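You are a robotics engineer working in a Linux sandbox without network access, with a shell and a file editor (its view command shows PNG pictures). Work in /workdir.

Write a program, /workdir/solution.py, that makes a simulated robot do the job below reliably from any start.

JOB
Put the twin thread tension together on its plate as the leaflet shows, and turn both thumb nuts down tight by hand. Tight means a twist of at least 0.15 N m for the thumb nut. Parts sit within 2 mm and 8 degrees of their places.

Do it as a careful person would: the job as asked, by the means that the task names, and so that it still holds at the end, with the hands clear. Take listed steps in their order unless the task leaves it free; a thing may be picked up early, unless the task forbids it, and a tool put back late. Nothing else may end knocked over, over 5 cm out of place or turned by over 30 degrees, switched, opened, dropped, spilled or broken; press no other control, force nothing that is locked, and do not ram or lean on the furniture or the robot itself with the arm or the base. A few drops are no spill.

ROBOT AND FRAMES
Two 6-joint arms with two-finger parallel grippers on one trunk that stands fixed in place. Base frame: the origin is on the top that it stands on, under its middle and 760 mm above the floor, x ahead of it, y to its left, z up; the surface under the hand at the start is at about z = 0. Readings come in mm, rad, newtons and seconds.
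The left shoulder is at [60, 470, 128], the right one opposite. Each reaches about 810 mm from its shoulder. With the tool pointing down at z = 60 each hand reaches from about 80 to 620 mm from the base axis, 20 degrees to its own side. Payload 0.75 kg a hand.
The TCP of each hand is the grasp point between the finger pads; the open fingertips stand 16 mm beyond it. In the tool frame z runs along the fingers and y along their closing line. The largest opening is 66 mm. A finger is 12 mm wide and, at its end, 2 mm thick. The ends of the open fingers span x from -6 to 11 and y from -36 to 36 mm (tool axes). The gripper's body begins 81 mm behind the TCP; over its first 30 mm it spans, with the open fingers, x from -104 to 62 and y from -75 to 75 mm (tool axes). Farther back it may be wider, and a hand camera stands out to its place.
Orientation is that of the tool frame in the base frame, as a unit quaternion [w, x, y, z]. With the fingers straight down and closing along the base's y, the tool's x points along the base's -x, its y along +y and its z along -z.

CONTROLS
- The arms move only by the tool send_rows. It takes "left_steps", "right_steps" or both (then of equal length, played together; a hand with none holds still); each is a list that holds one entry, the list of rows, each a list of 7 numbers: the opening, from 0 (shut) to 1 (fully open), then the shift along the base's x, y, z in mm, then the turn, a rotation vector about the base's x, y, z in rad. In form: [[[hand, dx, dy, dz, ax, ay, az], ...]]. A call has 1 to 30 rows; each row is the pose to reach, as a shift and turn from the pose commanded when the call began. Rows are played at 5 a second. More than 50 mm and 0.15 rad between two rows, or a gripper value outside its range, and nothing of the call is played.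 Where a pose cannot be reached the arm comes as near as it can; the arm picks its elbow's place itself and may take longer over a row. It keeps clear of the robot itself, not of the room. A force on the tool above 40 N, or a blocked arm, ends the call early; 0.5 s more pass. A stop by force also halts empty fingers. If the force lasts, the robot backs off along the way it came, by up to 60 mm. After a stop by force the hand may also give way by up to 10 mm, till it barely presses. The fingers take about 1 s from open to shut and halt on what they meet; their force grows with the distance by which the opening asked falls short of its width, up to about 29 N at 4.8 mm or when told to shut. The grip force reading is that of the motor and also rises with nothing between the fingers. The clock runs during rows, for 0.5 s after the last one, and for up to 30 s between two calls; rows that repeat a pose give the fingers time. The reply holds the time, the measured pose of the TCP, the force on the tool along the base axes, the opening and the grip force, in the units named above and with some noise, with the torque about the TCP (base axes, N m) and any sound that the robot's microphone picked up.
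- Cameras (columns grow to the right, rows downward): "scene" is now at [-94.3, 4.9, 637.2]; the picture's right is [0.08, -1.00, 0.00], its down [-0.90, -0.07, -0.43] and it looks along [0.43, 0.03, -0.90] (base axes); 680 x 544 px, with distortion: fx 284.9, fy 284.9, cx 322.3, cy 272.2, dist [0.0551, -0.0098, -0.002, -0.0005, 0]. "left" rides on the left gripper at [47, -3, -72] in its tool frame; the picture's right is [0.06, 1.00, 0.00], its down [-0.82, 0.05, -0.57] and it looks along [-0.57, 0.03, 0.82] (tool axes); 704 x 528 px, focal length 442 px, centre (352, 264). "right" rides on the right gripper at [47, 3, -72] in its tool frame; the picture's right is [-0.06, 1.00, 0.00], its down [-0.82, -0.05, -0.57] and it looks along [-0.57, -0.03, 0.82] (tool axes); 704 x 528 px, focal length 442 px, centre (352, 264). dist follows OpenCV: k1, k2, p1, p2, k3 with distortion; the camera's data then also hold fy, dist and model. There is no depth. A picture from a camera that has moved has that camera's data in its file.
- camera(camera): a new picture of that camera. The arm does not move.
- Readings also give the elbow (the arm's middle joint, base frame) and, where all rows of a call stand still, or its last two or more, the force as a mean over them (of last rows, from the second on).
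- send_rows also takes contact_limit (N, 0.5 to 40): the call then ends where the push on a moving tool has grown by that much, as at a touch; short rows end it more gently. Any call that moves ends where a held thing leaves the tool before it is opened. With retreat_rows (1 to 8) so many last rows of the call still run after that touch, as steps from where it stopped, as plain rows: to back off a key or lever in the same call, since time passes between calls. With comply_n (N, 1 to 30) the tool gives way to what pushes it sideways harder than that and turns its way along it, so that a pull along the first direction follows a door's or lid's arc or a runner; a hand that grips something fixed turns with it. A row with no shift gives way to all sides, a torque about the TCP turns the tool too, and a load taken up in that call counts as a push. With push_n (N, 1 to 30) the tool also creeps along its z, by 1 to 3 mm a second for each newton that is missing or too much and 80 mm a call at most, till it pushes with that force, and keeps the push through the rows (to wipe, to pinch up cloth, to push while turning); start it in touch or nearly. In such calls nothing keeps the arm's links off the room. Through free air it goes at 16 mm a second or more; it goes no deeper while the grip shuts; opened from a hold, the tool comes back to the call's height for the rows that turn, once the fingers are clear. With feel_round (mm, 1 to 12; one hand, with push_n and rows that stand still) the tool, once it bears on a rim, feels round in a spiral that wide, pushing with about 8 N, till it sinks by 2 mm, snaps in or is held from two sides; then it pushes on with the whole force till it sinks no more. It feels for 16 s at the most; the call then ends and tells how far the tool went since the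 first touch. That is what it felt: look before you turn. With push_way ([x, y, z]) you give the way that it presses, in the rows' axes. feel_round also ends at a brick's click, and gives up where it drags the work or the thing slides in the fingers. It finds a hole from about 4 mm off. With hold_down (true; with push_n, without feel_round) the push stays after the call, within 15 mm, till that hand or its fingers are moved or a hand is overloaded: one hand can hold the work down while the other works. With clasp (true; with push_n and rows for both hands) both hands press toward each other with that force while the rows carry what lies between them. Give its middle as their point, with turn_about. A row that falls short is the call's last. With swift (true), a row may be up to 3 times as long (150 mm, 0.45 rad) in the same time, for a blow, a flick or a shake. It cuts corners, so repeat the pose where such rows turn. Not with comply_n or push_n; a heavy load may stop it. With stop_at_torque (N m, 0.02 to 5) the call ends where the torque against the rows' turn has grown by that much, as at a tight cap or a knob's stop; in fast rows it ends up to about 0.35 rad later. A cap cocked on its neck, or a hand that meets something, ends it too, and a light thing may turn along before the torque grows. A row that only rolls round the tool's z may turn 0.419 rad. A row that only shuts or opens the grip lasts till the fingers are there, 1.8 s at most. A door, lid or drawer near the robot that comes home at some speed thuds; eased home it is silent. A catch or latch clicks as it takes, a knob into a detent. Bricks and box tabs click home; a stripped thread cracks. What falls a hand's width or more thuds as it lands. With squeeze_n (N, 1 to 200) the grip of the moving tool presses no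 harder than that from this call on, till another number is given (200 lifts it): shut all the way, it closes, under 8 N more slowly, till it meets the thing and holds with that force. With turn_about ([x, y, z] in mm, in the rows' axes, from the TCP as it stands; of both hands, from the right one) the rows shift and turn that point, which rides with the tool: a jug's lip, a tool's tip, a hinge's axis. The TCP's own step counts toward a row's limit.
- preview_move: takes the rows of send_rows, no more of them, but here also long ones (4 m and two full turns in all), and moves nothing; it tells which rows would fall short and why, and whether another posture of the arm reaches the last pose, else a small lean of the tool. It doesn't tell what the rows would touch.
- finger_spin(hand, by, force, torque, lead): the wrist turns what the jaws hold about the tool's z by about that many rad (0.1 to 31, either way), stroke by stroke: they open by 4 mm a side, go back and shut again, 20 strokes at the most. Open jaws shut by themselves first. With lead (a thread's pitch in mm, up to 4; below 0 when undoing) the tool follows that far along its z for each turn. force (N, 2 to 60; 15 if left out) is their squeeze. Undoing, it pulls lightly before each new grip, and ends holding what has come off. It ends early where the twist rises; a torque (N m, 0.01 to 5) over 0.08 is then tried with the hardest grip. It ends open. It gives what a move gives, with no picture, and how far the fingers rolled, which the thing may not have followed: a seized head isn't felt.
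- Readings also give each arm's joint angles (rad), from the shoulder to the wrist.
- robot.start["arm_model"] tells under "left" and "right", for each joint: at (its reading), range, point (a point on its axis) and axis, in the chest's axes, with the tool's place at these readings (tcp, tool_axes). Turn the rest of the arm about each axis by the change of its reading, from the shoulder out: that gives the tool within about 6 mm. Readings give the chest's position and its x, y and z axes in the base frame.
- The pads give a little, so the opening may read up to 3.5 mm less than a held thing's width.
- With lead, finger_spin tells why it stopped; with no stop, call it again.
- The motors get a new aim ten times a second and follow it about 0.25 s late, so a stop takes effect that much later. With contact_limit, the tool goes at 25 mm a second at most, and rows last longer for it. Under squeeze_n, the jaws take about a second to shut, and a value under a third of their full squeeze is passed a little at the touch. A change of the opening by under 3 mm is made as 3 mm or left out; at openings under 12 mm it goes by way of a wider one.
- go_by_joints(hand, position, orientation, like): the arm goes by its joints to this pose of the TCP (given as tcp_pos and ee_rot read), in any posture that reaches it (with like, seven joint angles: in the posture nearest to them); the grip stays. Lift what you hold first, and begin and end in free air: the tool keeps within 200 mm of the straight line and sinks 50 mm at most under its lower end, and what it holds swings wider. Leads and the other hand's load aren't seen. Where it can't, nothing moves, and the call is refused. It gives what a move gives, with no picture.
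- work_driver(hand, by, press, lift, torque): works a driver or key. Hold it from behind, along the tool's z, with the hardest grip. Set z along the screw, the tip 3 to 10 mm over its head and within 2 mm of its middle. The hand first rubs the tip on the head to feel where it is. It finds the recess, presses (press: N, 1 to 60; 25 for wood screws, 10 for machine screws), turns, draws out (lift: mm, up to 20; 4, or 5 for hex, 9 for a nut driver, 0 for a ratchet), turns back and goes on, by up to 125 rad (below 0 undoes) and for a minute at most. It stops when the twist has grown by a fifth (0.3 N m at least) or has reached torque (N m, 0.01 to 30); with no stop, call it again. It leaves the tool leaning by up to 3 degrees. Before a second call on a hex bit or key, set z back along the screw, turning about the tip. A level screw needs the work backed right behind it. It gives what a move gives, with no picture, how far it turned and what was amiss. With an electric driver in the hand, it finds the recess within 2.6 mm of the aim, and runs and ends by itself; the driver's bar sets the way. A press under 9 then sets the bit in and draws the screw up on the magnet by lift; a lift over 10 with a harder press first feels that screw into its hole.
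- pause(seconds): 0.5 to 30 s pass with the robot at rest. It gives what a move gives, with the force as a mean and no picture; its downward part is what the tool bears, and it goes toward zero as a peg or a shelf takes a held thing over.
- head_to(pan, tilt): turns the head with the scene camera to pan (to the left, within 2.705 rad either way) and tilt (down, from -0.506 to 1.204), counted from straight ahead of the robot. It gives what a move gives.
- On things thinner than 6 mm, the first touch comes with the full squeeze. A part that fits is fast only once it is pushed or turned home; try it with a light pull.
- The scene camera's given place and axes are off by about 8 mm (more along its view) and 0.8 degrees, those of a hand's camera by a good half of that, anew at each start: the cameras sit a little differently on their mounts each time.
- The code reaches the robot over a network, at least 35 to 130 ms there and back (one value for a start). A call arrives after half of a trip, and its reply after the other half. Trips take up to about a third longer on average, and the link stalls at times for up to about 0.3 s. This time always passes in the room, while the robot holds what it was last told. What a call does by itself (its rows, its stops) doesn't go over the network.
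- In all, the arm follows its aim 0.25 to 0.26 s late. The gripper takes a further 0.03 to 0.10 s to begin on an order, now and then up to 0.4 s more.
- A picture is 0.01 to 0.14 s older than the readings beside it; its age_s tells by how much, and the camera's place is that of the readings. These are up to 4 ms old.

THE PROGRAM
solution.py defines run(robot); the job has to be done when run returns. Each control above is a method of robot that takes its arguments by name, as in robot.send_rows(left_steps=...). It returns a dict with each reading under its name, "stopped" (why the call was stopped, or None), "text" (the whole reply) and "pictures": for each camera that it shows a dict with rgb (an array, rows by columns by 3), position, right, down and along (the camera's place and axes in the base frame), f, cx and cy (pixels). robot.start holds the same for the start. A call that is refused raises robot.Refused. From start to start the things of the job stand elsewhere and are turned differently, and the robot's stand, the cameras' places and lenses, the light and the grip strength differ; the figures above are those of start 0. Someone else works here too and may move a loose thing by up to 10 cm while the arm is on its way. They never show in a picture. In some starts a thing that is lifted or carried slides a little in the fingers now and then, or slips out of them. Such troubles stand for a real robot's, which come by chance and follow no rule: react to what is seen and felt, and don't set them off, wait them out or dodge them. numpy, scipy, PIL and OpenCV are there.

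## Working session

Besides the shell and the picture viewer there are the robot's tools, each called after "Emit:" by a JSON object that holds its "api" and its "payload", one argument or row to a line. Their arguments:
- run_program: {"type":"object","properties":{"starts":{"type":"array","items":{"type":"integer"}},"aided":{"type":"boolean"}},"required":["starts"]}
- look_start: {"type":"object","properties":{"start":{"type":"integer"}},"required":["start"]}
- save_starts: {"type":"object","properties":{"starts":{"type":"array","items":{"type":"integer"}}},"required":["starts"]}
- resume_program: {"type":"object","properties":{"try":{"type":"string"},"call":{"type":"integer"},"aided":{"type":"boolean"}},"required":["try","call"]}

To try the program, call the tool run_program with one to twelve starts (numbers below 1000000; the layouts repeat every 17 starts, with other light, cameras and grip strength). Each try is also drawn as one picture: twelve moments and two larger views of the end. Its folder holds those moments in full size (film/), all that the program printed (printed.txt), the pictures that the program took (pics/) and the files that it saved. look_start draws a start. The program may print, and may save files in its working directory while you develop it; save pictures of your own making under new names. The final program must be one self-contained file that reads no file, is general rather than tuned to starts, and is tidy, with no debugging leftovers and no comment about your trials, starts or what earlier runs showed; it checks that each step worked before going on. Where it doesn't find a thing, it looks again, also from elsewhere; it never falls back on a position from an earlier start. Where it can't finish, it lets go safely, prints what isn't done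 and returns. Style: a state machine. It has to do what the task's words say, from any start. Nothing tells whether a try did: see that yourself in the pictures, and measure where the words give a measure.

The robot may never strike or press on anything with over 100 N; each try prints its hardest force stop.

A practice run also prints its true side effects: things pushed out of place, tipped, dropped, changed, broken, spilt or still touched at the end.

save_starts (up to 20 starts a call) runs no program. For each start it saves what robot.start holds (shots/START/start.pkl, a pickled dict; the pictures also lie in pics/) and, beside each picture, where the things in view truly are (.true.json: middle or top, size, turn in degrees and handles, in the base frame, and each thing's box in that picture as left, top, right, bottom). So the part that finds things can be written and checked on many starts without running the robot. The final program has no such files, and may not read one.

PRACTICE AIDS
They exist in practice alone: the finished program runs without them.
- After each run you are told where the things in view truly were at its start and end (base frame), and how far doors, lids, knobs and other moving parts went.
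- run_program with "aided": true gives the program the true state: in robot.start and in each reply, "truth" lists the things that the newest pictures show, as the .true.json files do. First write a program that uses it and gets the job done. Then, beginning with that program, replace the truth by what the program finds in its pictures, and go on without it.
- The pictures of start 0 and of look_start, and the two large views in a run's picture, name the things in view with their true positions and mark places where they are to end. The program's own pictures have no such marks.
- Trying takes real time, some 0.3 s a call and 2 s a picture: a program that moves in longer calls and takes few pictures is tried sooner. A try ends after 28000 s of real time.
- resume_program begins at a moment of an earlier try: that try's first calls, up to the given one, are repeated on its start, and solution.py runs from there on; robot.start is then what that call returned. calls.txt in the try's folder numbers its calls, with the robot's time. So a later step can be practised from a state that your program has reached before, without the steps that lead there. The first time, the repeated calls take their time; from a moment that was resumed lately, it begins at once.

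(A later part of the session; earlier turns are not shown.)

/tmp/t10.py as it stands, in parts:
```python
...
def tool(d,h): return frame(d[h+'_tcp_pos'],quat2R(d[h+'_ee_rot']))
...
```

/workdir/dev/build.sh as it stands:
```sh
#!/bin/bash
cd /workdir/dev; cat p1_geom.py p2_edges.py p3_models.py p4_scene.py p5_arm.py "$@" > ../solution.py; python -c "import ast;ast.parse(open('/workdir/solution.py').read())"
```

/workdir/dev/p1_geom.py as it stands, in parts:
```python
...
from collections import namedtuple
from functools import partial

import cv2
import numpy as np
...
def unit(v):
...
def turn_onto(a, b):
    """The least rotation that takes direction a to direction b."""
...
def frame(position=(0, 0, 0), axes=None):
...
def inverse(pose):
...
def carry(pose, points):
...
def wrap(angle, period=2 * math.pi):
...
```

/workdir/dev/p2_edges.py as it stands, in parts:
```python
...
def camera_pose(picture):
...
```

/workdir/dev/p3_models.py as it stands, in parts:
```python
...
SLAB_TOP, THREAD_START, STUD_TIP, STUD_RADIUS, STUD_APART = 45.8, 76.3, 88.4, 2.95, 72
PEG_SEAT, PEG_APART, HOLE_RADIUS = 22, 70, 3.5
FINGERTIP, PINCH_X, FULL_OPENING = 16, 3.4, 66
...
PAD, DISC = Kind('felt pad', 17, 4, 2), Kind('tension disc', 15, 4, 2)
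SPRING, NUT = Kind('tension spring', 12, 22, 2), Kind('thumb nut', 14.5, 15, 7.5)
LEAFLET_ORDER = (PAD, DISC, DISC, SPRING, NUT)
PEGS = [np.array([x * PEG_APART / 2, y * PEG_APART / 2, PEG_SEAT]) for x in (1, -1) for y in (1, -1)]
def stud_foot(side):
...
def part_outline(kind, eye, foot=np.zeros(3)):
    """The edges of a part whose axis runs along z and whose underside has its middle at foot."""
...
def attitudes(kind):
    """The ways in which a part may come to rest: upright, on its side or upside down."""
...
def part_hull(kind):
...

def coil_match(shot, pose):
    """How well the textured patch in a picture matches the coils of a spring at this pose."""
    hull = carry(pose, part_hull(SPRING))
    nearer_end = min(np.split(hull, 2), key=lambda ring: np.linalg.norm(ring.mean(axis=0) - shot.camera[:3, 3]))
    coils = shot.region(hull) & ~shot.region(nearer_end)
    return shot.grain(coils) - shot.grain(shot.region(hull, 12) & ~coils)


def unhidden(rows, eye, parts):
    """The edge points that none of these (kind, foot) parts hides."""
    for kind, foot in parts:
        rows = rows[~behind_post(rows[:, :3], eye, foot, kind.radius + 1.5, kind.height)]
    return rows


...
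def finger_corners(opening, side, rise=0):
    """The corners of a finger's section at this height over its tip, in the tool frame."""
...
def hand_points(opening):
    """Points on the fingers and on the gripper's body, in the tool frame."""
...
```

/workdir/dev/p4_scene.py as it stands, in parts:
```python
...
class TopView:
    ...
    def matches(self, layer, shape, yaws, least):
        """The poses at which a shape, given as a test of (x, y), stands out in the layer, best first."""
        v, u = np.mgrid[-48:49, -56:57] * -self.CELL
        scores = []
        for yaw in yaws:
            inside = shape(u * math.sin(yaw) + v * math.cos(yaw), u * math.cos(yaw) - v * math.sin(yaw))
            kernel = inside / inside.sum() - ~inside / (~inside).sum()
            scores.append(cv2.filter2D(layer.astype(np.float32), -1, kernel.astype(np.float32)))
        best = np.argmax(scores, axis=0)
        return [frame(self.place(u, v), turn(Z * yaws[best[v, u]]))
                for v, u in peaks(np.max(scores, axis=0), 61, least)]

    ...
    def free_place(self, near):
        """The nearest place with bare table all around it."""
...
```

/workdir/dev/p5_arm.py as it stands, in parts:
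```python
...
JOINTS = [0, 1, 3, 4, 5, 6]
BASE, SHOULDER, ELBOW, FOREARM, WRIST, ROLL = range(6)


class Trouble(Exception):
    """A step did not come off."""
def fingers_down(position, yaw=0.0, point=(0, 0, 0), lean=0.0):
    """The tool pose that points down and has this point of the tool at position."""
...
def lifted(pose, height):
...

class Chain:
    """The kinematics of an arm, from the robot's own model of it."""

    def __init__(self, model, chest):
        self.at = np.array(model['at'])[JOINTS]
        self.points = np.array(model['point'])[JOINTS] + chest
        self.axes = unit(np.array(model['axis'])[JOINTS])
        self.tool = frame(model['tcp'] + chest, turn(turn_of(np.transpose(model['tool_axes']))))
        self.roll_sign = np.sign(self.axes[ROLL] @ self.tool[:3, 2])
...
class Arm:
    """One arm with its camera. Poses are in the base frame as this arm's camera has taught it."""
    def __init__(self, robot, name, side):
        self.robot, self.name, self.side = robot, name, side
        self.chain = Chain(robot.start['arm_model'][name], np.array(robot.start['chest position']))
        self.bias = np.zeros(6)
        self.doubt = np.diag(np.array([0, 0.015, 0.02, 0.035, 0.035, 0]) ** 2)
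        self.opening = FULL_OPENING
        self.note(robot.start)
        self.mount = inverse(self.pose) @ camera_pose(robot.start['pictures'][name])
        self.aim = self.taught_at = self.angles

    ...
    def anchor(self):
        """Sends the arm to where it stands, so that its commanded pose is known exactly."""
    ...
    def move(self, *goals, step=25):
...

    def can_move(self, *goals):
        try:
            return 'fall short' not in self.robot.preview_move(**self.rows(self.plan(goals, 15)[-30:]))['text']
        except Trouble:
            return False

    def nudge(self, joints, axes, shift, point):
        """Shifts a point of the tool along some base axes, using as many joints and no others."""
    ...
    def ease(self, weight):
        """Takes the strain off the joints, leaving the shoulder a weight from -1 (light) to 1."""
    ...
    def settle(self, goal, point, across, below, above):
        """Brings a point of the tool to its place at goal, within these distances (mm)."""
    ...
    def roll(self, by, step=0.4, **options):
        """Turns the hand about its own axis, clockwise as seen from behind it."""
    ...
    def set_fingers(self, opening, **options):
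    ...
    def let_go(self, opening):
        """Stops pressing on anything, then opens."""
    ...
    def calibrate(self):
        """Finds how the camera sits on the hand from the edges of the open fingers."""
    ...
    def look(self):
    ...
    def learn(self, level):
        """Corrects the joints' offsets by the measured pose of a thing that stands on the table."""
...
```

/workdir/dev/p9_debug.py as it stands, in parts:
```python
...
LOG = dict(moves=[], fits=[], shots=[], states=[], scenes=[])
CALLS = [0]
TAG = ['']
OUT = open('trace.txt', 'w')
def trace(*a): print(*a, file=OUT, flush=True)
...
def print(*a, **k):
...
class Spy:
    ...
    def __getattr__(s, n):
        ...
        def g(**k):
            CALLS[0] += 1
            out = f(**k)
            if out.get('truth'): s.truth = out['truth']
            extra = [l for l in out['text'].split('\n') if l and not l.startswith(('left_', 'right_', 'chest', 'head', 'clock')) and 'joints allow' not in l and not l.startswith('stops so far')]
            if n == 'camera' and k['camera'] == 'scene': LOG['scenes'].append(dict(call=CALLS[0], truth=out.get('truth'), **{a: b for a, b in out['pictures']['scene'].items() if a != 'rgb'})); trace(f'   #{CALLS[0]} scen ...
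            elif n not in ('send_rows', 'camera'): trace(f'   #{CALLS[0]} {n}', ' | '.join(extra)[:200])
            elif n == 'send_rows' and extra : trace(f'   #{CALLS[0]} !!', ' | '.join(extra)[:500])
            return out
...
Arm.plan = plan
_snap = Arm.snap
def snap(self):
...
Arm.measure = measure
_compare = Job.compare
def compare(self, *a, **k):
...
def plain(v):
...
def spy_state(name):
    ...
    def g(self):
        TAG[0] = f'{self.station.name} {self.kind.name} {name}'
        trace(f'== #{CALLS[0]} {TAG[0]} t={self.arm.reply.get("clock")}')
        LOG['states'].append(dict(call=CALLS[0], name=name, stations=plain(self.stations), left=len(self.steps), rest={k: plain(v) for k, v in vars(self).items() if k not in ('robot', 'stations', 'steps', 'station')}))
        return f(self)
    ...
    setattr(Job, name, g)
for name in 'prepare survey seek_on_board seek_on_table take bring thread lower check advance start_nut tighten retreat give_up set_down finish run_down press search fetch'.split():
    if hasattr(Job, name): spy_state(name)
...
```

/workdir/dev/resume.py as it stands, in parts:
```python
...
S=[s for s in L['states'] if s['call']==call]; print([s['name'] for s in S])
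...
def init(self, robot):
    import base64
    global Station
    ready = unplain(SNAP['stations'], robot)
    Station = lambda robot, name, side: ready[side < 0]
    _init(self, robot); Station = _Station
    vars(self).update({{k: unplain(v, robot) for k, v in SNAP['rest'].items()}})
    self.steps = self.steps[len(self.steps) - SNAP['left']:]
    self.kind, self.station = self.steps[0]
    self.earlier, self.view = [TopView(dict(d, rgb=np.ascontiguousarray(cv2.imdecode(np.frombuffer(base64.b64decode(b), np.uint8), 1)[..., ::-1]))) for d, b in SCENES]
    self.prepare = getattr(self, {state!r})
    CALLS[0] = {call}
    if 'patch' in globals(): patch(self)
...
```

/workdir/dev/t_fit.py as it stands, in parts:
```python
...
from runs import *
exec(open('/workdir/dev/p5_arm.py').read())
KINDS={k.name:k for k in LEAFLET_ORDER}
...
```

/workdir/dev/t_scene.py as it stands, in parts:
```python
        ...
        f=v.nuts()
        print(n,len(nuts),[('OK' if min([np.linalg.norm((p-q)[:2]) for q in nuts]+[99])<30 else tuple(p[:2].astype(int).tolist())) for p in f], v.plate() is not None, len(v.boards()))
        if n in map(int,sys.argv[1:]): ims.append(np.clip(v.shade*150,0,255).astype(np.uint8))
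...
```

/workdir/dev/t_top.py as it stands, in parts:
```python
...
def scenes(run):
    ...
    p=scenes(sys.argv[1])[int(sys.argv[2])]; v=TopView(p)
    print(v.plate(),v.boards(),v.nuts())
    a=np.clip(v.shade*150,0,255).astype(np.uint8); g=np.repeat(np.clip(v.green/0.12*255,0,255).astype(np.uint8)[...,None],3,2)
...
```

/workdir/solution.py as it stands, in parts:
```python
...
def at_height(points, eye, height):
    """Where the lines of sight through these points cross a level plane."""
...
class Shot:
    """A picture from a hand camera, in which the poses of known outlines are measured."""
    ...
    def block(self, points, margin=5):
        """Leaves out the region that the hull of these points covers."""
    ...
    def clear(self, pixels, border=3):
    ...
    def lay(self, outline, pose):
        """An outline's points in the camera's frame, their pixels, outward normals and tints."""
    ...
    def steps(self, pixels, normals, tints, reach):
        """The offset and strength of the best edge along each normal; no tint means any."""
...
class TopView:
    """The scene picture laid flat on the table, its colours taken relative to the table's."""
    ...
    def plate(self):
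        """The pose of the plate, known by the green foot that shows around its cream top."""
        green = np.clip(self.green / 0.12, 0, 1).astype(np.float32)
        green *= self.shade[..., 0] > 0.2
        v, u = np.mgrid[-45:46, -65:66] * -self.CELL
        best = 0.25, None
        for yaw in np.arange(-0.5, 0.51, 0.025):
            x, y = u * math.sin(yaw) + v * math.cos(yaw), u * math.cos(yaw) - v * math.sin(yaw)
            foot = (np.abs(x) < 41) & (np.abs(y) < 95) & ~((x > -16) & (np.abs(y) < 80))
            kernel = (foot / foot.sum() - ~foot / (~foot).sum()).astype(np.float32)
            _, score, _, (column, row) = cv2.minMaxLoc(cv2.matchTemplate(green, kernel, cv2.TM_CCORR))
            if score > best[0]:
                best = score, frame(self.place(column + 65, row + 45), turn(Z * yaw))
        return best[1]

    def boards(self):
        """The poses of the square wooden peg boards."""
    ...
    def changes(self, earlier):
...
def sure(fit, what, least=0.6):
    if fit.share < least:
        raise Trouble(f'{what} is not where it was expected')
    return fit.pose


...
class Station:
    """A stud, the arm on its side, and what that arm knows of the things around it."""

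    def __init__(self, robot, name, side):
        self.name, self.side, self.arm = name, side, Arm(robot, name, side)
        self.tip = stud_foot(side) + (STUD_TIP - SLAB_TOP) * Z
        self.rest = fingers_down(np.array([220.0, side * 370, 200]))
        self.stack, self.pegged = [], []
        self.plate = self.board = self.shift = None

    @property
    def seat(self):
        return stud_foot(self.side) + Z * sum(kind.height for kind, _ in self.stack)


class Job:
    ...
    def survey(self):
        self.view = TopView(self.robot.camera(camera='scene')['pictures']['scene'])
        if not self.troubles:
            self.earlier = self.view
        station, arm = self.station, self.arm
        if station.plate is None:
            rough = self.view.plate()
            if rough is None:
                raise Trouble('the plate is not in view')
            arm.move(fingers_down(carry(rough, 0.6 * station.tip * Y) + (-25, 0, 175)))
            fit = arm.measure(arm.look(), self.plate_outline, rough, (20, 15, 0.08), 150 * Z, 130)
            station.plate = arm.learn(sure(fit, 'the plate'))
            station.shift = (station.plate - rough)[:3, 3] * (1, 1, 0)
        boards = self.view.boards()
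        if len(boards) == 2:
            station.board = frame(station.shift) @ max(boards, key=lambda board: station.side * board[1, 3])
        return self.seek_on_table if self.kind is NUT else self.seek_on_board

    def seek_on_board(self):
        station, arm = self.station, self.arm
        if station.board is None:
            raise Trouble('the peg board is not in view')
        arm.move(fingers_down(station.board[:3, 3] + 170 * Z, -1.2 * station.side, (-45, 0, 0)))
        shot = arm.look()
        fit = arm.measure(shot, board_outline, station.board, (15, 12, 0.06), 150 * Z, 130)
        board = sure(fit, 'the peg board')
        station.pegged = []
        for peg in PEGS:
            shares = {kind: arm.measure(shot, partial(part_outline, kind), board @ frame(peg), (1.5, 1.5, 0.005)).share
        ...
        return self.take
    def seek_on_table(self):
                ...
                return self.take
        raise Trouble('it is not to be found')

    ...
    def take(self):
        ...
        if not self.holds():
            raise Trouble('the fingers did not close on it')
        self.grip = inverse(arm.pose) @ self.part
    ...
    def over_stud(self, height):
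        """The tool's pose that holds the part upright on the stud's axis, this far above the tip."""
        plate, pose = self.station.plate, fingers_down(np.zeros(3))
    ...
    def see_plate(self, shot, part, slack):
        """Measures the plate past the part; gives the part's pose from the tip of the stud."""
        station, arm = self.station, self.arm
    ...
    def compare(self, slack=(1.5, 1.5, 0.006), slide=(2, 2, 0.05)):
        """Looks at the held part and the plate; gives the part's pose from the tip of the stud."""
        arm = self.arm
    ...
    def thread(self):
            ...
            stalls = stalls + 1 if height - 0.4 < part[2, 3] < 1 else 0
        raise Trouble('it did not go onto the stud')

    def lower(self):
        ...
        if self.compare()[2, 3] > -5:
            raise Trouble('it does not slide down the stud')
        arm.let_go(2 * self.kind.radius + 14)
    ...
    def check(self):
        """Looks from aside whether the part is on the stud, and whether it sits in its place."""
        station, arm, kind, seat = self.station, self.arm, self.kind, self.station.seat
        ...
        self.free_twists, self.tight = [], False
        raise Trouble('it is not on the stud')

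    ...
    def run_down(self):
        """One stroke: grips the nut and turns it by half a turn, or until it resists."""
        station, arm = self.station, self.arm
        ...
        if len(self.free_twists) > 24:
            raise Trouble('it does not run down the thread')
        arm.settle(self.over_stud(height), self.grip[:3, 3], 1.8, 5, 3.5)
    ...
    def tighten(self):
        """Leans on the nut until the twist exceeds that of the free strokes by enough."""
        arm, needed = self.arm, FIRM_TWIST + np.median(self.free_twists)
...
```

```bash
cd /workdir/dev && cat > p7_job.py <<'E'


# ---------------------------------------------------------------- the job

FIRM_TWIST = 0.22
Block = namedtuple('Block', 'pose half radius top')


class Missing(Trouble):
    """A thing was looked for and not found."""


def sure(fit, what, least=0.6, trouble=Trouble):
    if fit.share < least:
        raise trouble(f'{what} is not where it was expected')
    return fit.pose


def tilt(pose):
    return math.acos(np.clip(pose[2, 2], -1, 1))


def askew(axis, tool):
    """How far the fingers are from pointing down this axis; a slanting jaw counts most."""
    return math.acos(np.clip(-tool[:3, 2] @ axis, -1, 1)) + 2 * abs(tool[:3, 1] @ axis)


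def apart(a, b):
    return math.hypot(a[0] - b[0], a[1] - b[1])


def gap_to(block, points):
    """How far the points stay from an upright box with rounded corners."""
    aside = np.maximum(np.abs(carry(inverse(block.pose), points)[:, :2]) - block.half, 0)
    return np.maximum(np.linalg.norm(aside, axis=1) - block.radius, points[:, 2] - block.top).min()


class Station:
    """A stud, the arm on its side, and what that arm knows of the things around it."""

    def __init__(self, robot, name, side):
        self.name, self.side, self.arm = name, side, Arm(robot, name, side)
        self.tip = stud_foot(side) + (STUD_TIP - SLAB_TOP) * Z
        self.rest = np.array([220.0, side * 370, 200])
        self.stack, self.pegged = [], []
        self.plate = self.board = self.shift = None

    @property
    def seat(self):
        return stud_foot(self.side) + Z * sum(kind.height for kind, _ in self.stack)


class Job:
    """The state machine. Each state is a method that returns the next state, or None at the end."""
    TRIES, MISSES = 9, 4
    HEAD_POSES = ((0, 1.12), (0.15, 1.04), (-0.15, 1.2))
    LEANS = (0, 0.2, -0.2, 0.35, -0.35, 0.55, -0.55, -0.7)

    def __init__(self, robot):
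        self.robot = robot
        self.stations = [Station(robot, 'left', 1), Station(robot, 'right', -1)]
        self.steps = [(kind, station) for kind in LEAFLET_ORDER for station in self.stations]
        self.view = self.floor = self.grip = None
        self.begin_step()

    def begin_step(self):
        self.kind, self.station = self.steps[0]
        self.arm, self.part, self.earlier = self.station.arm, frame(self.station.rest), None
        self.troubles, self.misses, self.free_twists, self.tight = 0, 0, [], False

    def run(self):
        state = self.prepare
        while state:
            try:
                state = state()
            except (Trouble, self.robot.Refused) as trouble:
                self.misses += isinstance(trouble, Missing)
                state = self.try_again(trouble, self.retreat)
        for kind, station in self.steps:
            print(f'Not done: a {kind.name} is not in its place on the {station.name} stud.')

    def try_again(self, why, state):
        """Counts a failed try. Once the tries are spent, the only way on is the retreat."""
        print(f'{self.station.name} {self.kind.name}: {why}')
        self.troubles += 1
        if self.troubles > self.TRIES + 3:
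            return None
        return self.retreat if self.spent else state

    @property
    def spent(self):
        return self.troubles >= self.TRIES or self.misses >= self.MISSES

    @property
    def slant(self):
        """The turn of the hand by which each new try looks from another side."""
        return self.station.side * (0, -0.35, 0.35)[self.troubles % 3]

    def outline(self, eye):
        return part_outline(self.kind, eye)

    def plate_outline(self, eye, added=()):
        return plate_outline(eye, [*added, *(part for station in self.stations for part in station.stack)])

    def holds(self):
        return self.arm.opening == 0 and -6 < self.arm.width - 2 * self.kind.radius < 2

    # -- choosing a pose for the hand

    def blocks(self, place, floor):
        """The things that stand higher than floor, but for the peg or stud at place."""
        plate = self.station.plate
        blocks, posts = [Block(plate, (40, 95), 0, 8), Block(plate, (22, 63), 12, SLAB_TOP)], []
        for station in self.stations:
            stud = plate @ frame(station.seat)
            posts += [Block(stud, 0, STUD_RADIUS, STUD_TIP), Block(stud, 0, PAD.radius, station.seat[2])]
            if station.board is not None:
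                blocks.append(Block(station.board, 62, 0, 8))
                posts += [Block(station.board @ frame(peg), 0, 12, PEG_SEAT + SPRING.height) for peg in PEGS]
        blocks += [post for post in posts if apart(post.pose[:, 3], place) > 10]
        return [block for block in blocks if block.top > floor + 4]

    def reach_for(self, place, point, misfit, floor=0, clear_to=0):
        """The pose with the most room and the least misfit that has a point of the tool at place.

        The leaflet is taken to lean back from just behind the plate, or from x = clear_to."""
        arm, blocks, hand = self.arm, self.blocks(place, floor), hand_points(2 * self.kind.radius + 16)
        leaflet = max(self.station.plate[0, 3] + 100, clear_to)
        out = unit((place - arm.chain.shoulder) * (1, 1, 0))
        outward, rated = math.atan2(out[1], out[0]), []
        for lean, yaw in product(self.LEANS, outward + np.arange(-20, 21) * 0.15):
            pose = fingers_down(place, yaw, point, lean)
            points = carry(pose, hand)
            room = min(25, np.min(leaflet + 0.49 * points[:, 2] - points[:, 0]),
                       *(gap_to(block, points) for block in blocks))
            if room > -4 and -2.8 < arm.side * yaw < 1.8:
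                rated.append((room - 3 * abs(yaw - outward - self.slant) - 60 * misfit(pose), pose))
        for margin in (8, 2):
            nearer = frame(-margin * out)
            for _, pose in sorted(rated, key=lambda item: -item[0]):
                if arm.can_move(raised(pose), pose, nearer @ pose, nearer @ raised(pose)):
                    return pose
        raise Trouble('the hand cannot get at it')

    # -- finding things

    def prepare(self):
        for station in self.stations:
            station.arm.anchor()
        return self.park

    def park(self):
        """Takes the hands clear of the work and out of the scene camera's way."""
        self.grip = None
        for station in self.stations:
            station.arm.opening = FULL_OPENING
            if np.linalg.norm(station.arm.pose[:3, 3] - station.rest) > 25:
                station.arm.hop(fingers_down(station.rest))
        return self.survey if self.steps and not self.spent else None

    def survey(self):
        pan, down = self.HEAD_POSES[self.misses % 3]
        self.robot.head_to(pan=pan, tilt=down)
        self.view = TopView(self.robot.camera(camera='scene')['pictures']['scene'])
        self.earlier = self.earlier or self.view
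        return self.find_plate if self.station.plate is None else self.find_boards

    def find_plate(self):
        station, arm = self.station, self.arm
        if self.troubles:
            arm.move(fingers_down(station.rest, self.slant))
        arm.calibrate()
        plates = self.view.plates()
        if not plates:
            raise Missing('the plate is not in view')
        arm.move(fingers_down(carry(plates[0], 0.6 * station.tip * Y + 175 * Z), self.slant, (-25, 0, 0)))
        fit = arm.look().fit(self.plate_outline, plates[0], (20, 15, 0.08), 150 * Z, 130)
        station.plate = arm.learn(sure(fit, 'the plate', trouble=Missing))
        station.shift = (station.plate - plates[0])[:3, 3] * (1, 1, 0)
        return self.find_boards

    def find_boards(self):
        for board in self.view.boards()[::-1]:
            board = frame(self.station.shift) @ board
            on_right = (inverse(self.station.plate) @ board)[1, 3] < 0
            self.stations[int(on_right)].board = board
        return self.search if self.kind is NUT else self.read_board

    def read_board(self):
        """Looks what the pegs carry. A part that they lack is searched for before the next is taken."""
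        station, arm = self.station, self.arm
        if station.board is None:
            raise Missing('the peg board is not in view')
        arm.move(fingers_down(station.board[:3, 3] + 170 * Z, self.slant - 1.2 * station.side, (-45, 0, 0)))
        shot = arm.look()
        fit = shot.fit(board_outline, station.board, (15, 12, 0.06), 150 * Z, 130)
        board, parts = sure(fit, 'the peg board', trouble=Missing), []
        for peg in PEGS:
            shares = {kind: shot.fit(partial(part_outline, kind), board @ frame(peg), (1.5, 1.5, 0.005)).share
                      for kind in (PAD, DISC, SPRING)}
            parts += [(kind, peg) for kind in shares if shares[kind] == max(*shares.values(), 0.65)][:1]
        station.board = arm.learn(shot.fit(partial(board_outline, parts=parts), board, (5, 5, 0.03)).pose)
        station.pegged = [(kind, station.board @ frame(peg)) for kind, peg in parts]
        wanted = [index for index, (kind, _) in enumerate(parts) if kind is self.kind]
        if len(wanted) < self.steps.count(self.steps[0]):
            return self.search
        self.part, self.floor = station.pegged.pop(wanted[0])[1], 8
        return self.take

    def likely_places(self):
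        """Where the scene shows a nut or a change; then all around the part's last known place."""
        station, view = self.station, self.view
        places = view.changes(self.earlier)[:4]
        if self.kind is NUT:
            tips = carry(station.plate, [other.tip for other in self.stations]) - station.shift
            tips = at_height(tips, view.eye, view.LEVEL)
            nuts = [place for place in view.nuts() if min(apart(place, tip) for tip in tips) > 30]
            nuts = sorted(nuts[:len(self.steps)], key=lambda place: -station.side * place[1])
            places = nuts[:1] + places + nuts[1:]
        around = sorted(np.mgrid[-180:181:60, -180:181:60, :1].reshape(3, -1).T, key=np.linalg.norm)
        places = [place + station.shift for place in places]
        places += [self.part[:3, 3] * (1, 1, 0) + step for step in around
                   if np.linalg.norm(step) <= 90 * min(self.misses, 2)]
        return [place for place in places if place[0] < station.plate[0, 3] + 190]

    def recognise(self, shot, place):
        """The pose of the part, if the picture shows it loose near a place, whichever way up."""
        kind, plate, middle = self.kind, self.station.plate, self.kind.height / 2 * Z
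        for station in self.stations:
            for other, pose in station.pegged + [(other, plate @ frame(foot)) for other, foot in station.stack]:
                shot.block(carry(pose, part_hull(other)))
        best, found = 0, None
        for floor, axes in product((3, PEG_SEAT + 3, SLAB_TOP + 3), attitudes(kind)):
            guess = frame(at_height(place[None], self.view.eye, floor - self.view.LEVEL)[0], axes) @ frame(-middle)
            guess = lifted(guess, floor - lowest(kind, guess))
            fit = shot.fit(self.outline, guess, (15, 2, 0.2 if kind.height < 5 else 0.08), middle, 80)
            on_slab = (np.abs(carry(inverse(plate) @ fit.pose, middle)[:2]) < (36, 77)).all()
            merit = likeness(kind, shot, fit)
            if merit > best and on_slab == (lowest(kind, fit.pose) > SLAB_TOP - 8):
                best, found = merit, fit.pose
        return frame(found[:3, 3]) if best and tilt(found) < 0.15 else found

    def search(self):
        for place in self.likely_places():
            try:
                hover = self.reach_for(place, (-45, 0, 145), partial(askew, Z))
            except Trouble:
                continue
            self.arm.hop(hover)
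            part = self.recognise(self.arm.look(), place)
            if part is not None:
                self.part, self.floor = part, lowest(self.kind, part)
                return self.take
        raise Missing('it is not to be found')

    # -- taking a part

    def take(self):
        kind, arm, waist = self.kind, self.arm, self.kind.waist * Z
        room_below = carry(self.part, waist)[2] - self.floor
        pinch = np.array([PINCH_X, 0, FINGERTIP - np.clip(room_below - 4.5, 2, 6)])
        grasp = self.reach_for(carry(self.part, waist), pinch, partial(askew, self.part[:3, 2]),
                               self.floor, self.part[0, 3] + 30)
        wobble = 0.005 if tilt(self.part) < 0.1 else 0.08

        def at_part(rise):
            return frame(carry(self.part, waist) - carry(grasp, pinch) + rise * Z) @ grasp

        arm.opening = 2 * kind.radius + 16
        arm.hop(at_part(42))
        self.part = sure(arm.look().fit(self.outline, self.part, (5, 4, wobble), waist, 30), 'it')
        arm.settle(at_part(4), pinch, 2, 3, 4)
        self.part = sure(arm.look().fit(self.outline, self.part, (3, 3, wobble), waist), 'it')
        if room_below < 4:
            arm.settle(at_part(4), pinch, 1, 2, 4)
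            arm.settle(at_part(0), pinch, 4, 3, 0.8)
        else:
            arm.settle(at_part(0), pinch, 1.3 if kind is NUT else 0.8, 2.5, 2)
        self.close_on_part()
        self.grip = inverse(arm.pose) @ self.part
        self.see_grip(arm.look(), (2, 2, 0.03))
        arm.move(lifted(arm.pose, 20), step=5)
        return self.bring

    def close_on_part(self):
        self.arm.set_fingers(0, squeeze_n=12 if self.kind is PAD else 200)
        if not self.holds():
            raise Trouble('the fingers did not close on it')

    def see_grip(self, shot, slide):
        """Measures how the part sits in the fingers."""
        fit = shot.fit(self.outline, self.arm.pose @ self.grip, slide, self.kind.height * Z)
        self.part = sure(fit, 'it', 0.5)
        self.grip = inverse(self.arm.pose) @ self.part

    # -- putting it on its stud

    def over_stud(self, height):
        """The tool's pose that holds the part upright on the stud's axis, this far above the tip."""
        plate, pose = self.station.plate, fingers_down(np.zeros(3))
        pose = frame(axes=turn_onto((pose @ self.grip)[:3, 2], plate[:3, 2])) @ pose
        return frame(carry(plate, self.station.tip + height * Z) - carry(pose, self.grip[:3, 3])) @ pose

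    def see_plate(self, shot, slack):
        """Measures the plate past the part; gives the part's pose from the tip of the stud."""
        station = self.station
        shot.block(carry(self.part, part_hull(self.kind)))
        station.plate = sure(shot.fit(self.plate_outline, station.plate, slack, station.tip), 'the plate', 0.5)
        return inverse(station.plate @ frame(station.tip)) @ self.part

    def compare(self, slack=(1.5, 1.5, 0.006), slide=(2, 2, 0.05)):
        """Looks at the held part and the plate; gives the part's pose from the tip of the stud."""
        shot = self.arm.look()
        self.see_grip(shot, slide)
        return self.see_plate(shot, slack)

    def bring(self):
        if tilt(fingers_down(np.zeros(3)) @ self.grip) > 0.45:
            return self.set_down
        self.arm.hop(self.over_stud(28))
        self.compare((5, 5, 0.02), (3, 3, 0.1))
        return self.thread

    def thread(self):
        """Steers the part's hole over the tip of the stud by sight and lowers it on."""
        arm = self.arm
        arm.settle(self.over_stud(7), self.grip[:3, 3], 1.5, 4, 4)
        part, stalls = self.compare(), 0
        for _ in range(26):
            height, aside = part[2, 3], np.linalg.norm(part[:2, 3])
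            if height < -2.2 and aside < 1.5:
                return self.start_nut if self.kind is NUT else self.lower
            if tilt(part) > 0.2 or aside > 5 or stalls > 5:
                break
            if aside > (1.0 if stalls == 0 else 0.5) and (height > 1 or stalls > 1):
                arm.nudge([BASE, WRIST], [0, 1], -part[:2, 3], self.grip[:3, 3])
            else:
                arm.nudge([SHOULDER], [2], [min(3.5 - height, -3)], self.grip[:3, 3])
            part = self.compare()
            stalls = stalls + 1 if height - 0.4 < part[2, 3] < 1 else 0
        raise Trouble('it did not go onto the stud')

    def lower(self):
        station, arm = self.station, self.arm
        place = carry(station.plate, station.seat + max(FINGERTIP - self.grip[2, 3] + 6, 3) * Z)
        arm.move(frame(place - carry(arm.pose, self.grip[:3, 3])) @ arm.pose, step=4)
        if self.compare()[2, 3] > -5:
            raise Trouble('it does not slide down the stud')
        arm.let_go(2 * self.kind.radius + 14)
        return self.check

    def check(self):
        """Looks from aside whether the part is on the stud, and whether it sits in its place."""
        station, arm, kind, seat = self.station, self.arm, self.kind, self.station.seat
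        arm.move(raised(arm.pose), step=12)
        arm.opening = FULL_OPENING
        if kind is NUT:
            arm.anchor()
        arm.move(fingers_down(carry(station.plate, station.tip + 40 * Z), self.slant, (-20, 0, 0)))
        shot, outline = arm.look(), partial(self.plate_outline, added=[(kind, seat)])
        station.plate = sure(shot.fit(outline, station.plate, (3, 3, 0.015), station.tip, 30), 'the plate')
        self.grip, self.floor = None, seat[2]
        for rise in np.arange(-1, (station.tip - seat)[2], 6):
            fit = shot.fit(self.outline, station.plate @ frame(seat + rise * Z), (0.5, 3, 0.03))
            self.part, part = fit.pose, inverse(station.plate @ frame(seat)) @ fit.pose
            print('SEATED', station.name, kind.name, part[:3, 3], round(tilt(part), 2), round(fit.share, 2), file=OUT)
            if fit.share < 0.55 or part[2, 3] < -1.6:
                continue
            if part[2, 3] < 2.5 and tilt(part) < 0.14 and (self.tight or kind is not NUT):
                return self.advance
            return self.try_again('it is not home', self.start_nut if kind is NUT else self.take)
        self.free_twists, self.tight = [], False
        raise Trouble('it is not on the stud')

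    def advance(self):
        self.station.stack.append((self.kind, self.station.seat))
        self.steps.pop(0)
        if self.steps:
            self.begin_step()
        return self.park

    # -- turning a nut down

    def start_nut(self):
        self.arm.let_go(44)
        self.grip = frame((0, 0, FINGERTIP + 1), np.diag([-1.0, 1, -1]))
        self.free_twists = [0.06]
        return self.run_down

    def run_down(self):
        """One stroke: grips the nut and turns it by half a turn, or until it resists."""
        station, arm = self.station, self.arm
        if len(self.free_twists) > 24:
            raise Trouble('it does not run down the thread')
        shot = arm.look()
        self.part = sure(shot.fit(self.outline, self.part, (3, 3, 0.03), NUT.height * Z), 'it')
        height = self.see_plate(shot, (3, 3, 0.015))[2, 3]
        gap = height + (station.tip - station.seat)[2]
        print('NUT gap', round(gap, 2), (inverse(arm.pose) @ self.part)[:3, 3], self.free_twists[-1:], file=OUT)
        arm.settle(self.over_stud(height), self.grip[:3, 3], 1.8, 5, 3.5)
        arm.ease(0.6 if gap > 4.5 else 0.2)
        arm.roll(-1.5)
        self.close_on_part()
        try:
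            arm.roll(3, step=0.4 if gap > 1.4 else 0.11, stop_at_torque=FIRM_TWIST)
        except Trouble:
            if gap > 1.4:
                raise
            return self.tighten
        self.free_twists.append(arm.twist)
        arm.set_fingers(40)
        arm.roll(-1.5)
        return self.run_down

    def tighten(self):
        """Leans on the nut until the twist exceeds that of the free strokes by enough."""
        arm, needed = self.arm, FIRM_TWIST + np.median(self.free_twists)
        for _ in range(12):
            arm.roll(0.015)
            print('TWIST', round(arm.twist, 3), round(needed, 3), arm.angles[ROLL], file=OUT)
            self.tight = arm.twist > needed
            if self.tight:
                break
        arm.let_go(40)
        return self.check

    # -- when a step has failed

    def retreat(self):
        """Lifts the hand clear, with the part if it still holds it, and picks up the thread again."""
        station, arm = self.station, self.arm
        if self.free_twists or not self.holds():
            arm.let_go(min(max(arm.width + 10, 2 * self.kind.radius + 16), FULL_OPENING))
        arm.move(raised(arm.pose), step=12)
        arm.anchor()
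        if self.grip is None:
            return self.park
        self.part = arm.pose @ self.grip
        if self.holds():
            return self.set_down if self.spent or self.troubles % 3 == 0 else self.bring
        at_stud = apart(self.part[:, 3], carry(station.plate, station.tip)) < 35
        return self.check if at_stud and not self.spent else self.park

    def set_down(self):
        """Stands the part on the bare table, as near to upright as the hand can turn it."""
        arm, station = self.arm, self.station
        place = self.view.free_place(np.array([150, station.side * 200, 10])) + station.shift
        pose = self.reach_for(place + 10 * Z, self.grip[:3, 3], lambda tool: tilt(tool @ self.grip))
        tips = carry(pose, np.vstack([finger_corners(arm.width, side) for side in (1, -1)]))
        pose = lifted(pose, 1 - min(lowest(self.kind, pose @ self.grip), tips[:, 2].min()))
        arm.hop(lifted(pose, 15))
        arm.settle(pose, self.grip[:3, 3], 6, 3, 2)
        arm.let_go(2 * self.kind.radius + 16)
        self.part, self.grip = arm.pose @ self.grip, None
        return self.try_again('it is set down to be taken anew', self.retreat)


def run(robot):
    Job(robot).run()
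E
python - <<'E'
s=open('/workdir/dev/p1_geom.py').read()
s=s.replace("from functools import partial\n","from functools import partial\nfrom itertools import product\n")
open('/workdir/dev/p1_geom.py','w').write(s)
s=open('/workdir/dev/p3_models.py').read()
s=s.replace('''def coil_match(shot, pose):''','''def lowest(kind, pose):
    return carry(pose, part_hull(kind))[:, 2].min()


def coil_match(shot, pose):''')
s=s.replace('''def unhidden(rows''','''def likeness(kind, shot, fit):
    """How much speaks for a fit being a part of this kind; 0 if it is too little."""
    if kind is not SPRING:
        return fit.score * fit.share * (fit.share > 0.75 and fit.score > 35)
    coils = coil_match(shot, fit.pose)
    return fit.score * fit.share * coils ** 2 * (fit.share > 0.6 and coils > 0.5)


def unhidden(rows''')
open('/workdir/dev/p3_models.py','w').write(s)
s=open('/workdir/dev/p5_arm.py').read()
s=s.replace('''BASE, SHOULDER, ELBOW, FOREARM, WRIST, ROLL = range(6)
''','''BASE, SHOULDER, ELBOW, FOREARM, WRIST, ROLL = range(6)
SAFE_HEIGHT = 132
''')
s=s.replace('''class Chain:''','''def raised(pose):
    """The pose, lifted as far as it takes to clear the things on the table."""
    return lifted(pose, max(SAFE_HEIGHT - pose[2, 3], 0))


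class Chain:''')
s=s.replace('''    def can_move(self''','''    def hop(self, goal):
        self.move(raised(self.pose), raised(goal), goal)

    def can_move(self''')
open('/workdir/dev/p5_arm.py','w').write(s)

s=open('/workdir/dev/p9_debug.py').read()
a=s.index('_snap = Arm.snap'); b=s.index('_compare = Job.compare')
s=s[:a]+'''_picture = Arm.picture
LAST = {}
def picture(self):
    p = _picture(self); LAST.update(call=CALLS[0], arm=self.name)
    LOG['shots'].append(dict(call=CALLS[0], arm=self.name, pose=self.pose, mount=self.mount, width=self.width, read=camera_pose(p), f=p['f'], angles=self.angles, bias=self.bias, truth=self.robot.truth))
    return p
Arm.picture = picture
_fit = Shot.fit
def fit(shot, outline, expected, *a, **k):
    fit = _fit(shot, outline, expected, *a, **k); pose, share, count = fit; count = int(count)
    name = getattr(outline, '__name__', None) or outline.func.__name__ + ''.join(' ' + x.name for x in outline.args if hasattr(x, 'name'))
    many = name.startswith('part_outline') or TAG[0].endswith('search')
    if share > (0.62 if many else -1): trace(f'   #{LAST["call"]} fit {name} {share:.2f}/{count} at', pose[:3, 3], 'moved', pose[:3, 3] - expected[:3, 3], 'tilt', pose[:2, 2] * 57.3, round(math.degrees(tilt(pose))))
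    pts, px, n, t = shot.lay(outline, pose)
    state = np.zeros(len(px), int)
    if len(px):
        off, st = shot.steps(px, n, t, 2.5); state = np.where(shot.clear(px), np.where((np.abs(off) < 1.2) & (st > 5), 1, 2), 0)
    LOG['fits'].append(dict(call=LAST['call'], arm=LAST['arm'], T=inverse(shot.camera) @ pose, px=px.astype(np.float32), state=state, share=share, count=count, expected=inverse(shot.camera) @ expected, tag=TAG[0], name=name))
    return fit
Shot.fit = fit
_recognise = Job.recognise
def recognise(self, shot, place):
    p = _recognise(self, shot, place); trace(f'   #{CALLS[0]} RECOGNISE near', place, None if p is None else (p[:3, 3], p[:3, 2]))
    LOG.setdefault('found', []).append(dict(call=LAST['call'], kind=self.kind.name, place=place, pose=p, eye=self.view.eye, stations=plain(self.stations), side=self.station.side))
    return p
Job.recognise = recognise
_reach_for = Job.reach_for
def reach_for(self, place, *a, **k):
    p = _reach_for(self, place, *a, **k); trace(f'   #{CALLS[0]} REACH', place, 'yaw %.2f lean %.2f' % (math.atan2(-p[0, 1], p[1, 1]), math.asin(p[2, 0])))
    return p
Job.reach_for = reach_for
'''+s[b:]
s=s.replace("'prepare survey seek_on_board seek_on_table take bring thread lower check advance start_nut tighten retreat give_up set_down finish run_down press search fetch'","'prepare park survey find_plate find_boards read_board search take bring thread lower check advance start_nut run_down tighten retreat set_down'")
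s=s.replace("if k not in ('robot', 'stations', 'steps', 'station')","if k not in ('robot', 'stations', 'steps', 'station', 'arm')")
s=s.replace("elif n not in ('send_rows', 'camera'):","elif n not in ('send_rows', 'camera', 'preview_move', 'head_to'):")
open('/workdir/dev/p9_debug.py','w').write(s)
s=open('/workdir/dev/resume.py').read()
s=s.replace("self.kind, self.station = self.steps[0]\n    self.earlier","self.kind, self.station = self.steps[0]; self.arm = self.station.arm\n    self.earlier")
open('/workdir/dev/resume.py','w').write(s)
E
./build.sh p7_job.py p9_debug.py; python -m pyflakes ../solution.py 2>/dev/null | head
cat > t_board.py <<'E'
import sys,time; sys.path.insert(0,'/workdir/dev')
from t_top import *
E=[]
for run in sorted(glob.glob('/workdir/runs/01[68]_*')):
    run=run.split('/')[-1]; n=int(run.split('start')[1])
    T=json.load(open(f'/workdir/shots/{n%17}/pics/000_scene.true.json'))['things']
    B=[np.array(t['centre'][:2]) for t in T if t['name']=='peg board']; yaw=[t['yaw'] for t in T if t['name']=='peg board']
    try: S=scenes(run)
    except Exception as e: print(run,e); continue
    for p in S[::4]:
        v=TopView(p); P=v.plates(); bs=v.boards(); own={}
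        if not P: print(run,'no plate'); continue
        for b in bs[::-1]: own[(inverse(P[0])@b)[1,3]<0]=b
        out=[]
        for b in own.values():
            k=np.argmin([np.linalg.norm(b[:2,3]-c) for c in B]); e=b[:2,3]-B[k]; dy=math.degrees(wrap(math.atan2(b[1,0],b[0,0])-math.radians(yaw[k]),math.pi/2)); out.append([*e,dy])
        out=np.array(out)
        if len(out)==2: E.append([*(out[0,:2]-out[1,:2]),*out[:,2],*out[:,:2].mean(0)])
        if len(out)!=2 or np.abs(out[:,:2]).max()>25 or len(P)>1 or len(bs)>2: print(run,p['call'],len(P),len(bs),out.round().tolist())
E=np.array(E); print(len(E),E.std(0),np.abs(E).max(0))
E
python t_board.py | tail -30
```

```text
016_start4 291 1 7 [[2.0, -3.0, 1.0], [4.0, 6.0, 0.0]]
016_start6 8 1 19 [[13.0, -6.0, 1.0], [16.0, 1.0, 1.0]]
016_start6 166 1 23 [[13.0, -4.0, 1.0], [18.0, -1.0, 1.0]]
016_start6 320 1 20 [[13.0, -4.0, 1.0], [16.0, 1.0, -2.0]]
016_start8 179 1 3 [[1.0, 7.0, 2.0], [5.0, 15.0, -1.0]]
016_start8 338 1 3 [[1.0, 7.0, 2.0], [5.0, 15.0, -1.0]]
016_start9 8 1 12 [[-8.0, -8.0, -2.0], [-16.0, 4.0, 3.0]]
016_start9 112 1 15 [[-8.0, -6.0, -2.0], [-16.0, 6.0, -3.0]]
016_start9 281 1 13 [[-14.0, 6.0, -3.0], [-8.0, -6.0, 1.0]]
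018_start19 8 1 3 [[-3.0, -5.0, -3.0], [-8.0, -4.0, 0.0]]
018_start20 8 1 3 [[-13.0, -11.0, -3.0], [-14.0, -5.0, 1.0]]
018_start20 140 1 3 [[-14.0, -3.0, 1.0], [-13.0, -13.0, -3.0]]
018_start20 273 1 3 [[-14.0, -3.0, -0.0], [-13.0, -13.0, -3.0]]
018_start21 134 1 3 [[-6.0, -1.0, 1.0], [-4.0, 0.0, 0.0]]
018_start21 273 1 3 [[-6.0, -1.0, 1.0], [-4.0, 0.0, 0.0]]
018_start22 8 1 5 [[-10.0, -6.0, 1.0], [-9.0, 3.0, 0.0]]
018_start22 136 1 7 [[-12.0, -8.0, 1.0], [-9.0, 5.0, 0.0]]
018_start22 272 1 8 [[-10.0, -8.0, 1.0], [-11.0, 3.0, 0.0]]
018_start24 149 1 3 [[-13.0, -14.0, 2.0], [-7.0, -3.0, 0.0]]
018_start28 8 1 4 [[17.0, 6.0, -2.0], [15.0, 6.0, -1.0]]
018_start28 283 1 6 [[19.0, 4.0, -0.0], [15.0, 8.0, -1.0]]
018_start29 151 1 4 [[6.0, -14.0, -4.0], [3.0, 3.0, -3.0]]
018_start29 278 1 13 [[10.0, -12.0, -1.0], [3.0, 3.0, -3.0]]
018_start31 8 1 5 [[-3.0, -4.0, 0.0], [-8.0, -1.0, 0.0]]
018_start31 149 1 6 [[-1.0, -6.0, 0.0], [-8.0, -1.0, 0.0]]
018_start31 275 1 5 [[-1.0, -6.0, 0.0], [-8.0, -1.0, 0.0]]
018_start4 8 1 5 [[0.0, -3.0, -2.0], [4.0, 4.0, 0.0]]
018_start4 146 1 7 [[4.0, 6.0, 0.0], [-2.0, -1.0, 1.0]]
018_start4 270 1 6 [[4.0, 6.0, 0.0], [-2.0, -3.0, 1.0]]
71 [ 4.44  7.48  1.53  1.48 10.02  9.5 ] [ 8.   17.    4.22  4.14 23.   23.5 ]
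```

```bash
cd /workdir/dev && python - <<'E'
s=open('p4_scene.py').read()
s=s.replace('''        scores = []
''','''        layer, scores = cv2.GaussianBlur(layer.astype(np.float32), (0, 0), 2), []
''').replace("cv2.filter2D(layer.astype(np.float32), -1, kernel.astype(np.float32)))","cv2.filter2D(layer, -1, kernel.astype(np.float32)))")
open('p4_scene.py','w').write(s)
E
sed -i 's/v.plate() is not None/len(v.plates())/' t_scene.py; sed -i 's/v.plate()/v.plates()/' t_top.py
python t_board.py | tail -8; python t_scene.py | cut -c1-100 | awk '{printf "%s; ", $0}'; ./build.sh p7_job.py p9_debug.py
```

```text
016_start12 8 1 2 [[-10.0, 14.0, 0.0], [-9.0, 27.0, 0.0]]
016_start12 171 1 2 [[-10.0, 14.0, 0.0], [-9.0, 27.0, 0.0]]
71 [4.23 7.35 0.77 0.73 9.9  9.6 ] [ 7.   15.    2.62  1.84 23.   23.5 ]
0 2 ['OK', 'OK'] 1 2; 1 2 ['OK', 'OK'] 1 2; 2 2 ['OK', 'OK', (294, 256), (134, 538), (218, 246), (-74, 78)] 1 2; 3 2 ['OK', 'OK'] 1 2; 4 2 ['OK', 'OK'] 1 2; 5 2 ['OK', 'OK'] 1 2; 6 2 ['OK', 'OK'] 1 2; 7 2 ['OK', 'OK', (-74, 32)] 1 2; 8 2 ['OK', 'OK'] 1 2; 9 2 ['OK', 'OK'] 1 2; 10 2 ['OK', 'OK'] 1 2; 11 2 ['OK', 'OK'] 1 2; 12 2 ['OK', 'OK'] 1 2; 13 2 ['OK', 'OK'] 1 2; 14 2 ['OK', 'OK'] 1 2; 15 2 ['OK', 'OK'] 1 2; 16 2 ['OK', 'OK'] 1 2; 102 2 ['OK', 'OK'] 1 2; 103 2 ['OK', 'OK', (-74, 64)] 1 2; 104 2 ['OK', 'OK', (-74, 80)] 1 2; 105 2 ['OK', 'OK'] 1 2; 106 2 ['OK', 'OK'] 1 2; 107 2 ['OK', 'OK'] 1 2; 108 2 ['OK', 'OK'] 1 2; 109 2 ['OK', 'OK'] 1 2; 110 2 ['OK', 'OK'] 1 2; 111 2 ['OK', 'OK'] 1 2; 112 2 ['OK', 'OK', (54, 488), (-74, 54), (154, 494), (-24, 484)] 1 2; 113 2 ['OK', 'OK'] 1 2; 114 2 ['OK', 'OK', (-74, 34)] 1 2; 115 2 ['OK', 'OK'] 1 2; 116 2 ['OK', 'OK'] 1 2; 117 2 ['OK', 'OK'] 1 2; 118 2 ['OK', 'OK'] 1 2; 127 2 ['OK', 'OK'] 1 2; 144 2 ['OK', 'OK'] 1 2; 161 2 ['OK', 'OK'] 1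 2; 
```

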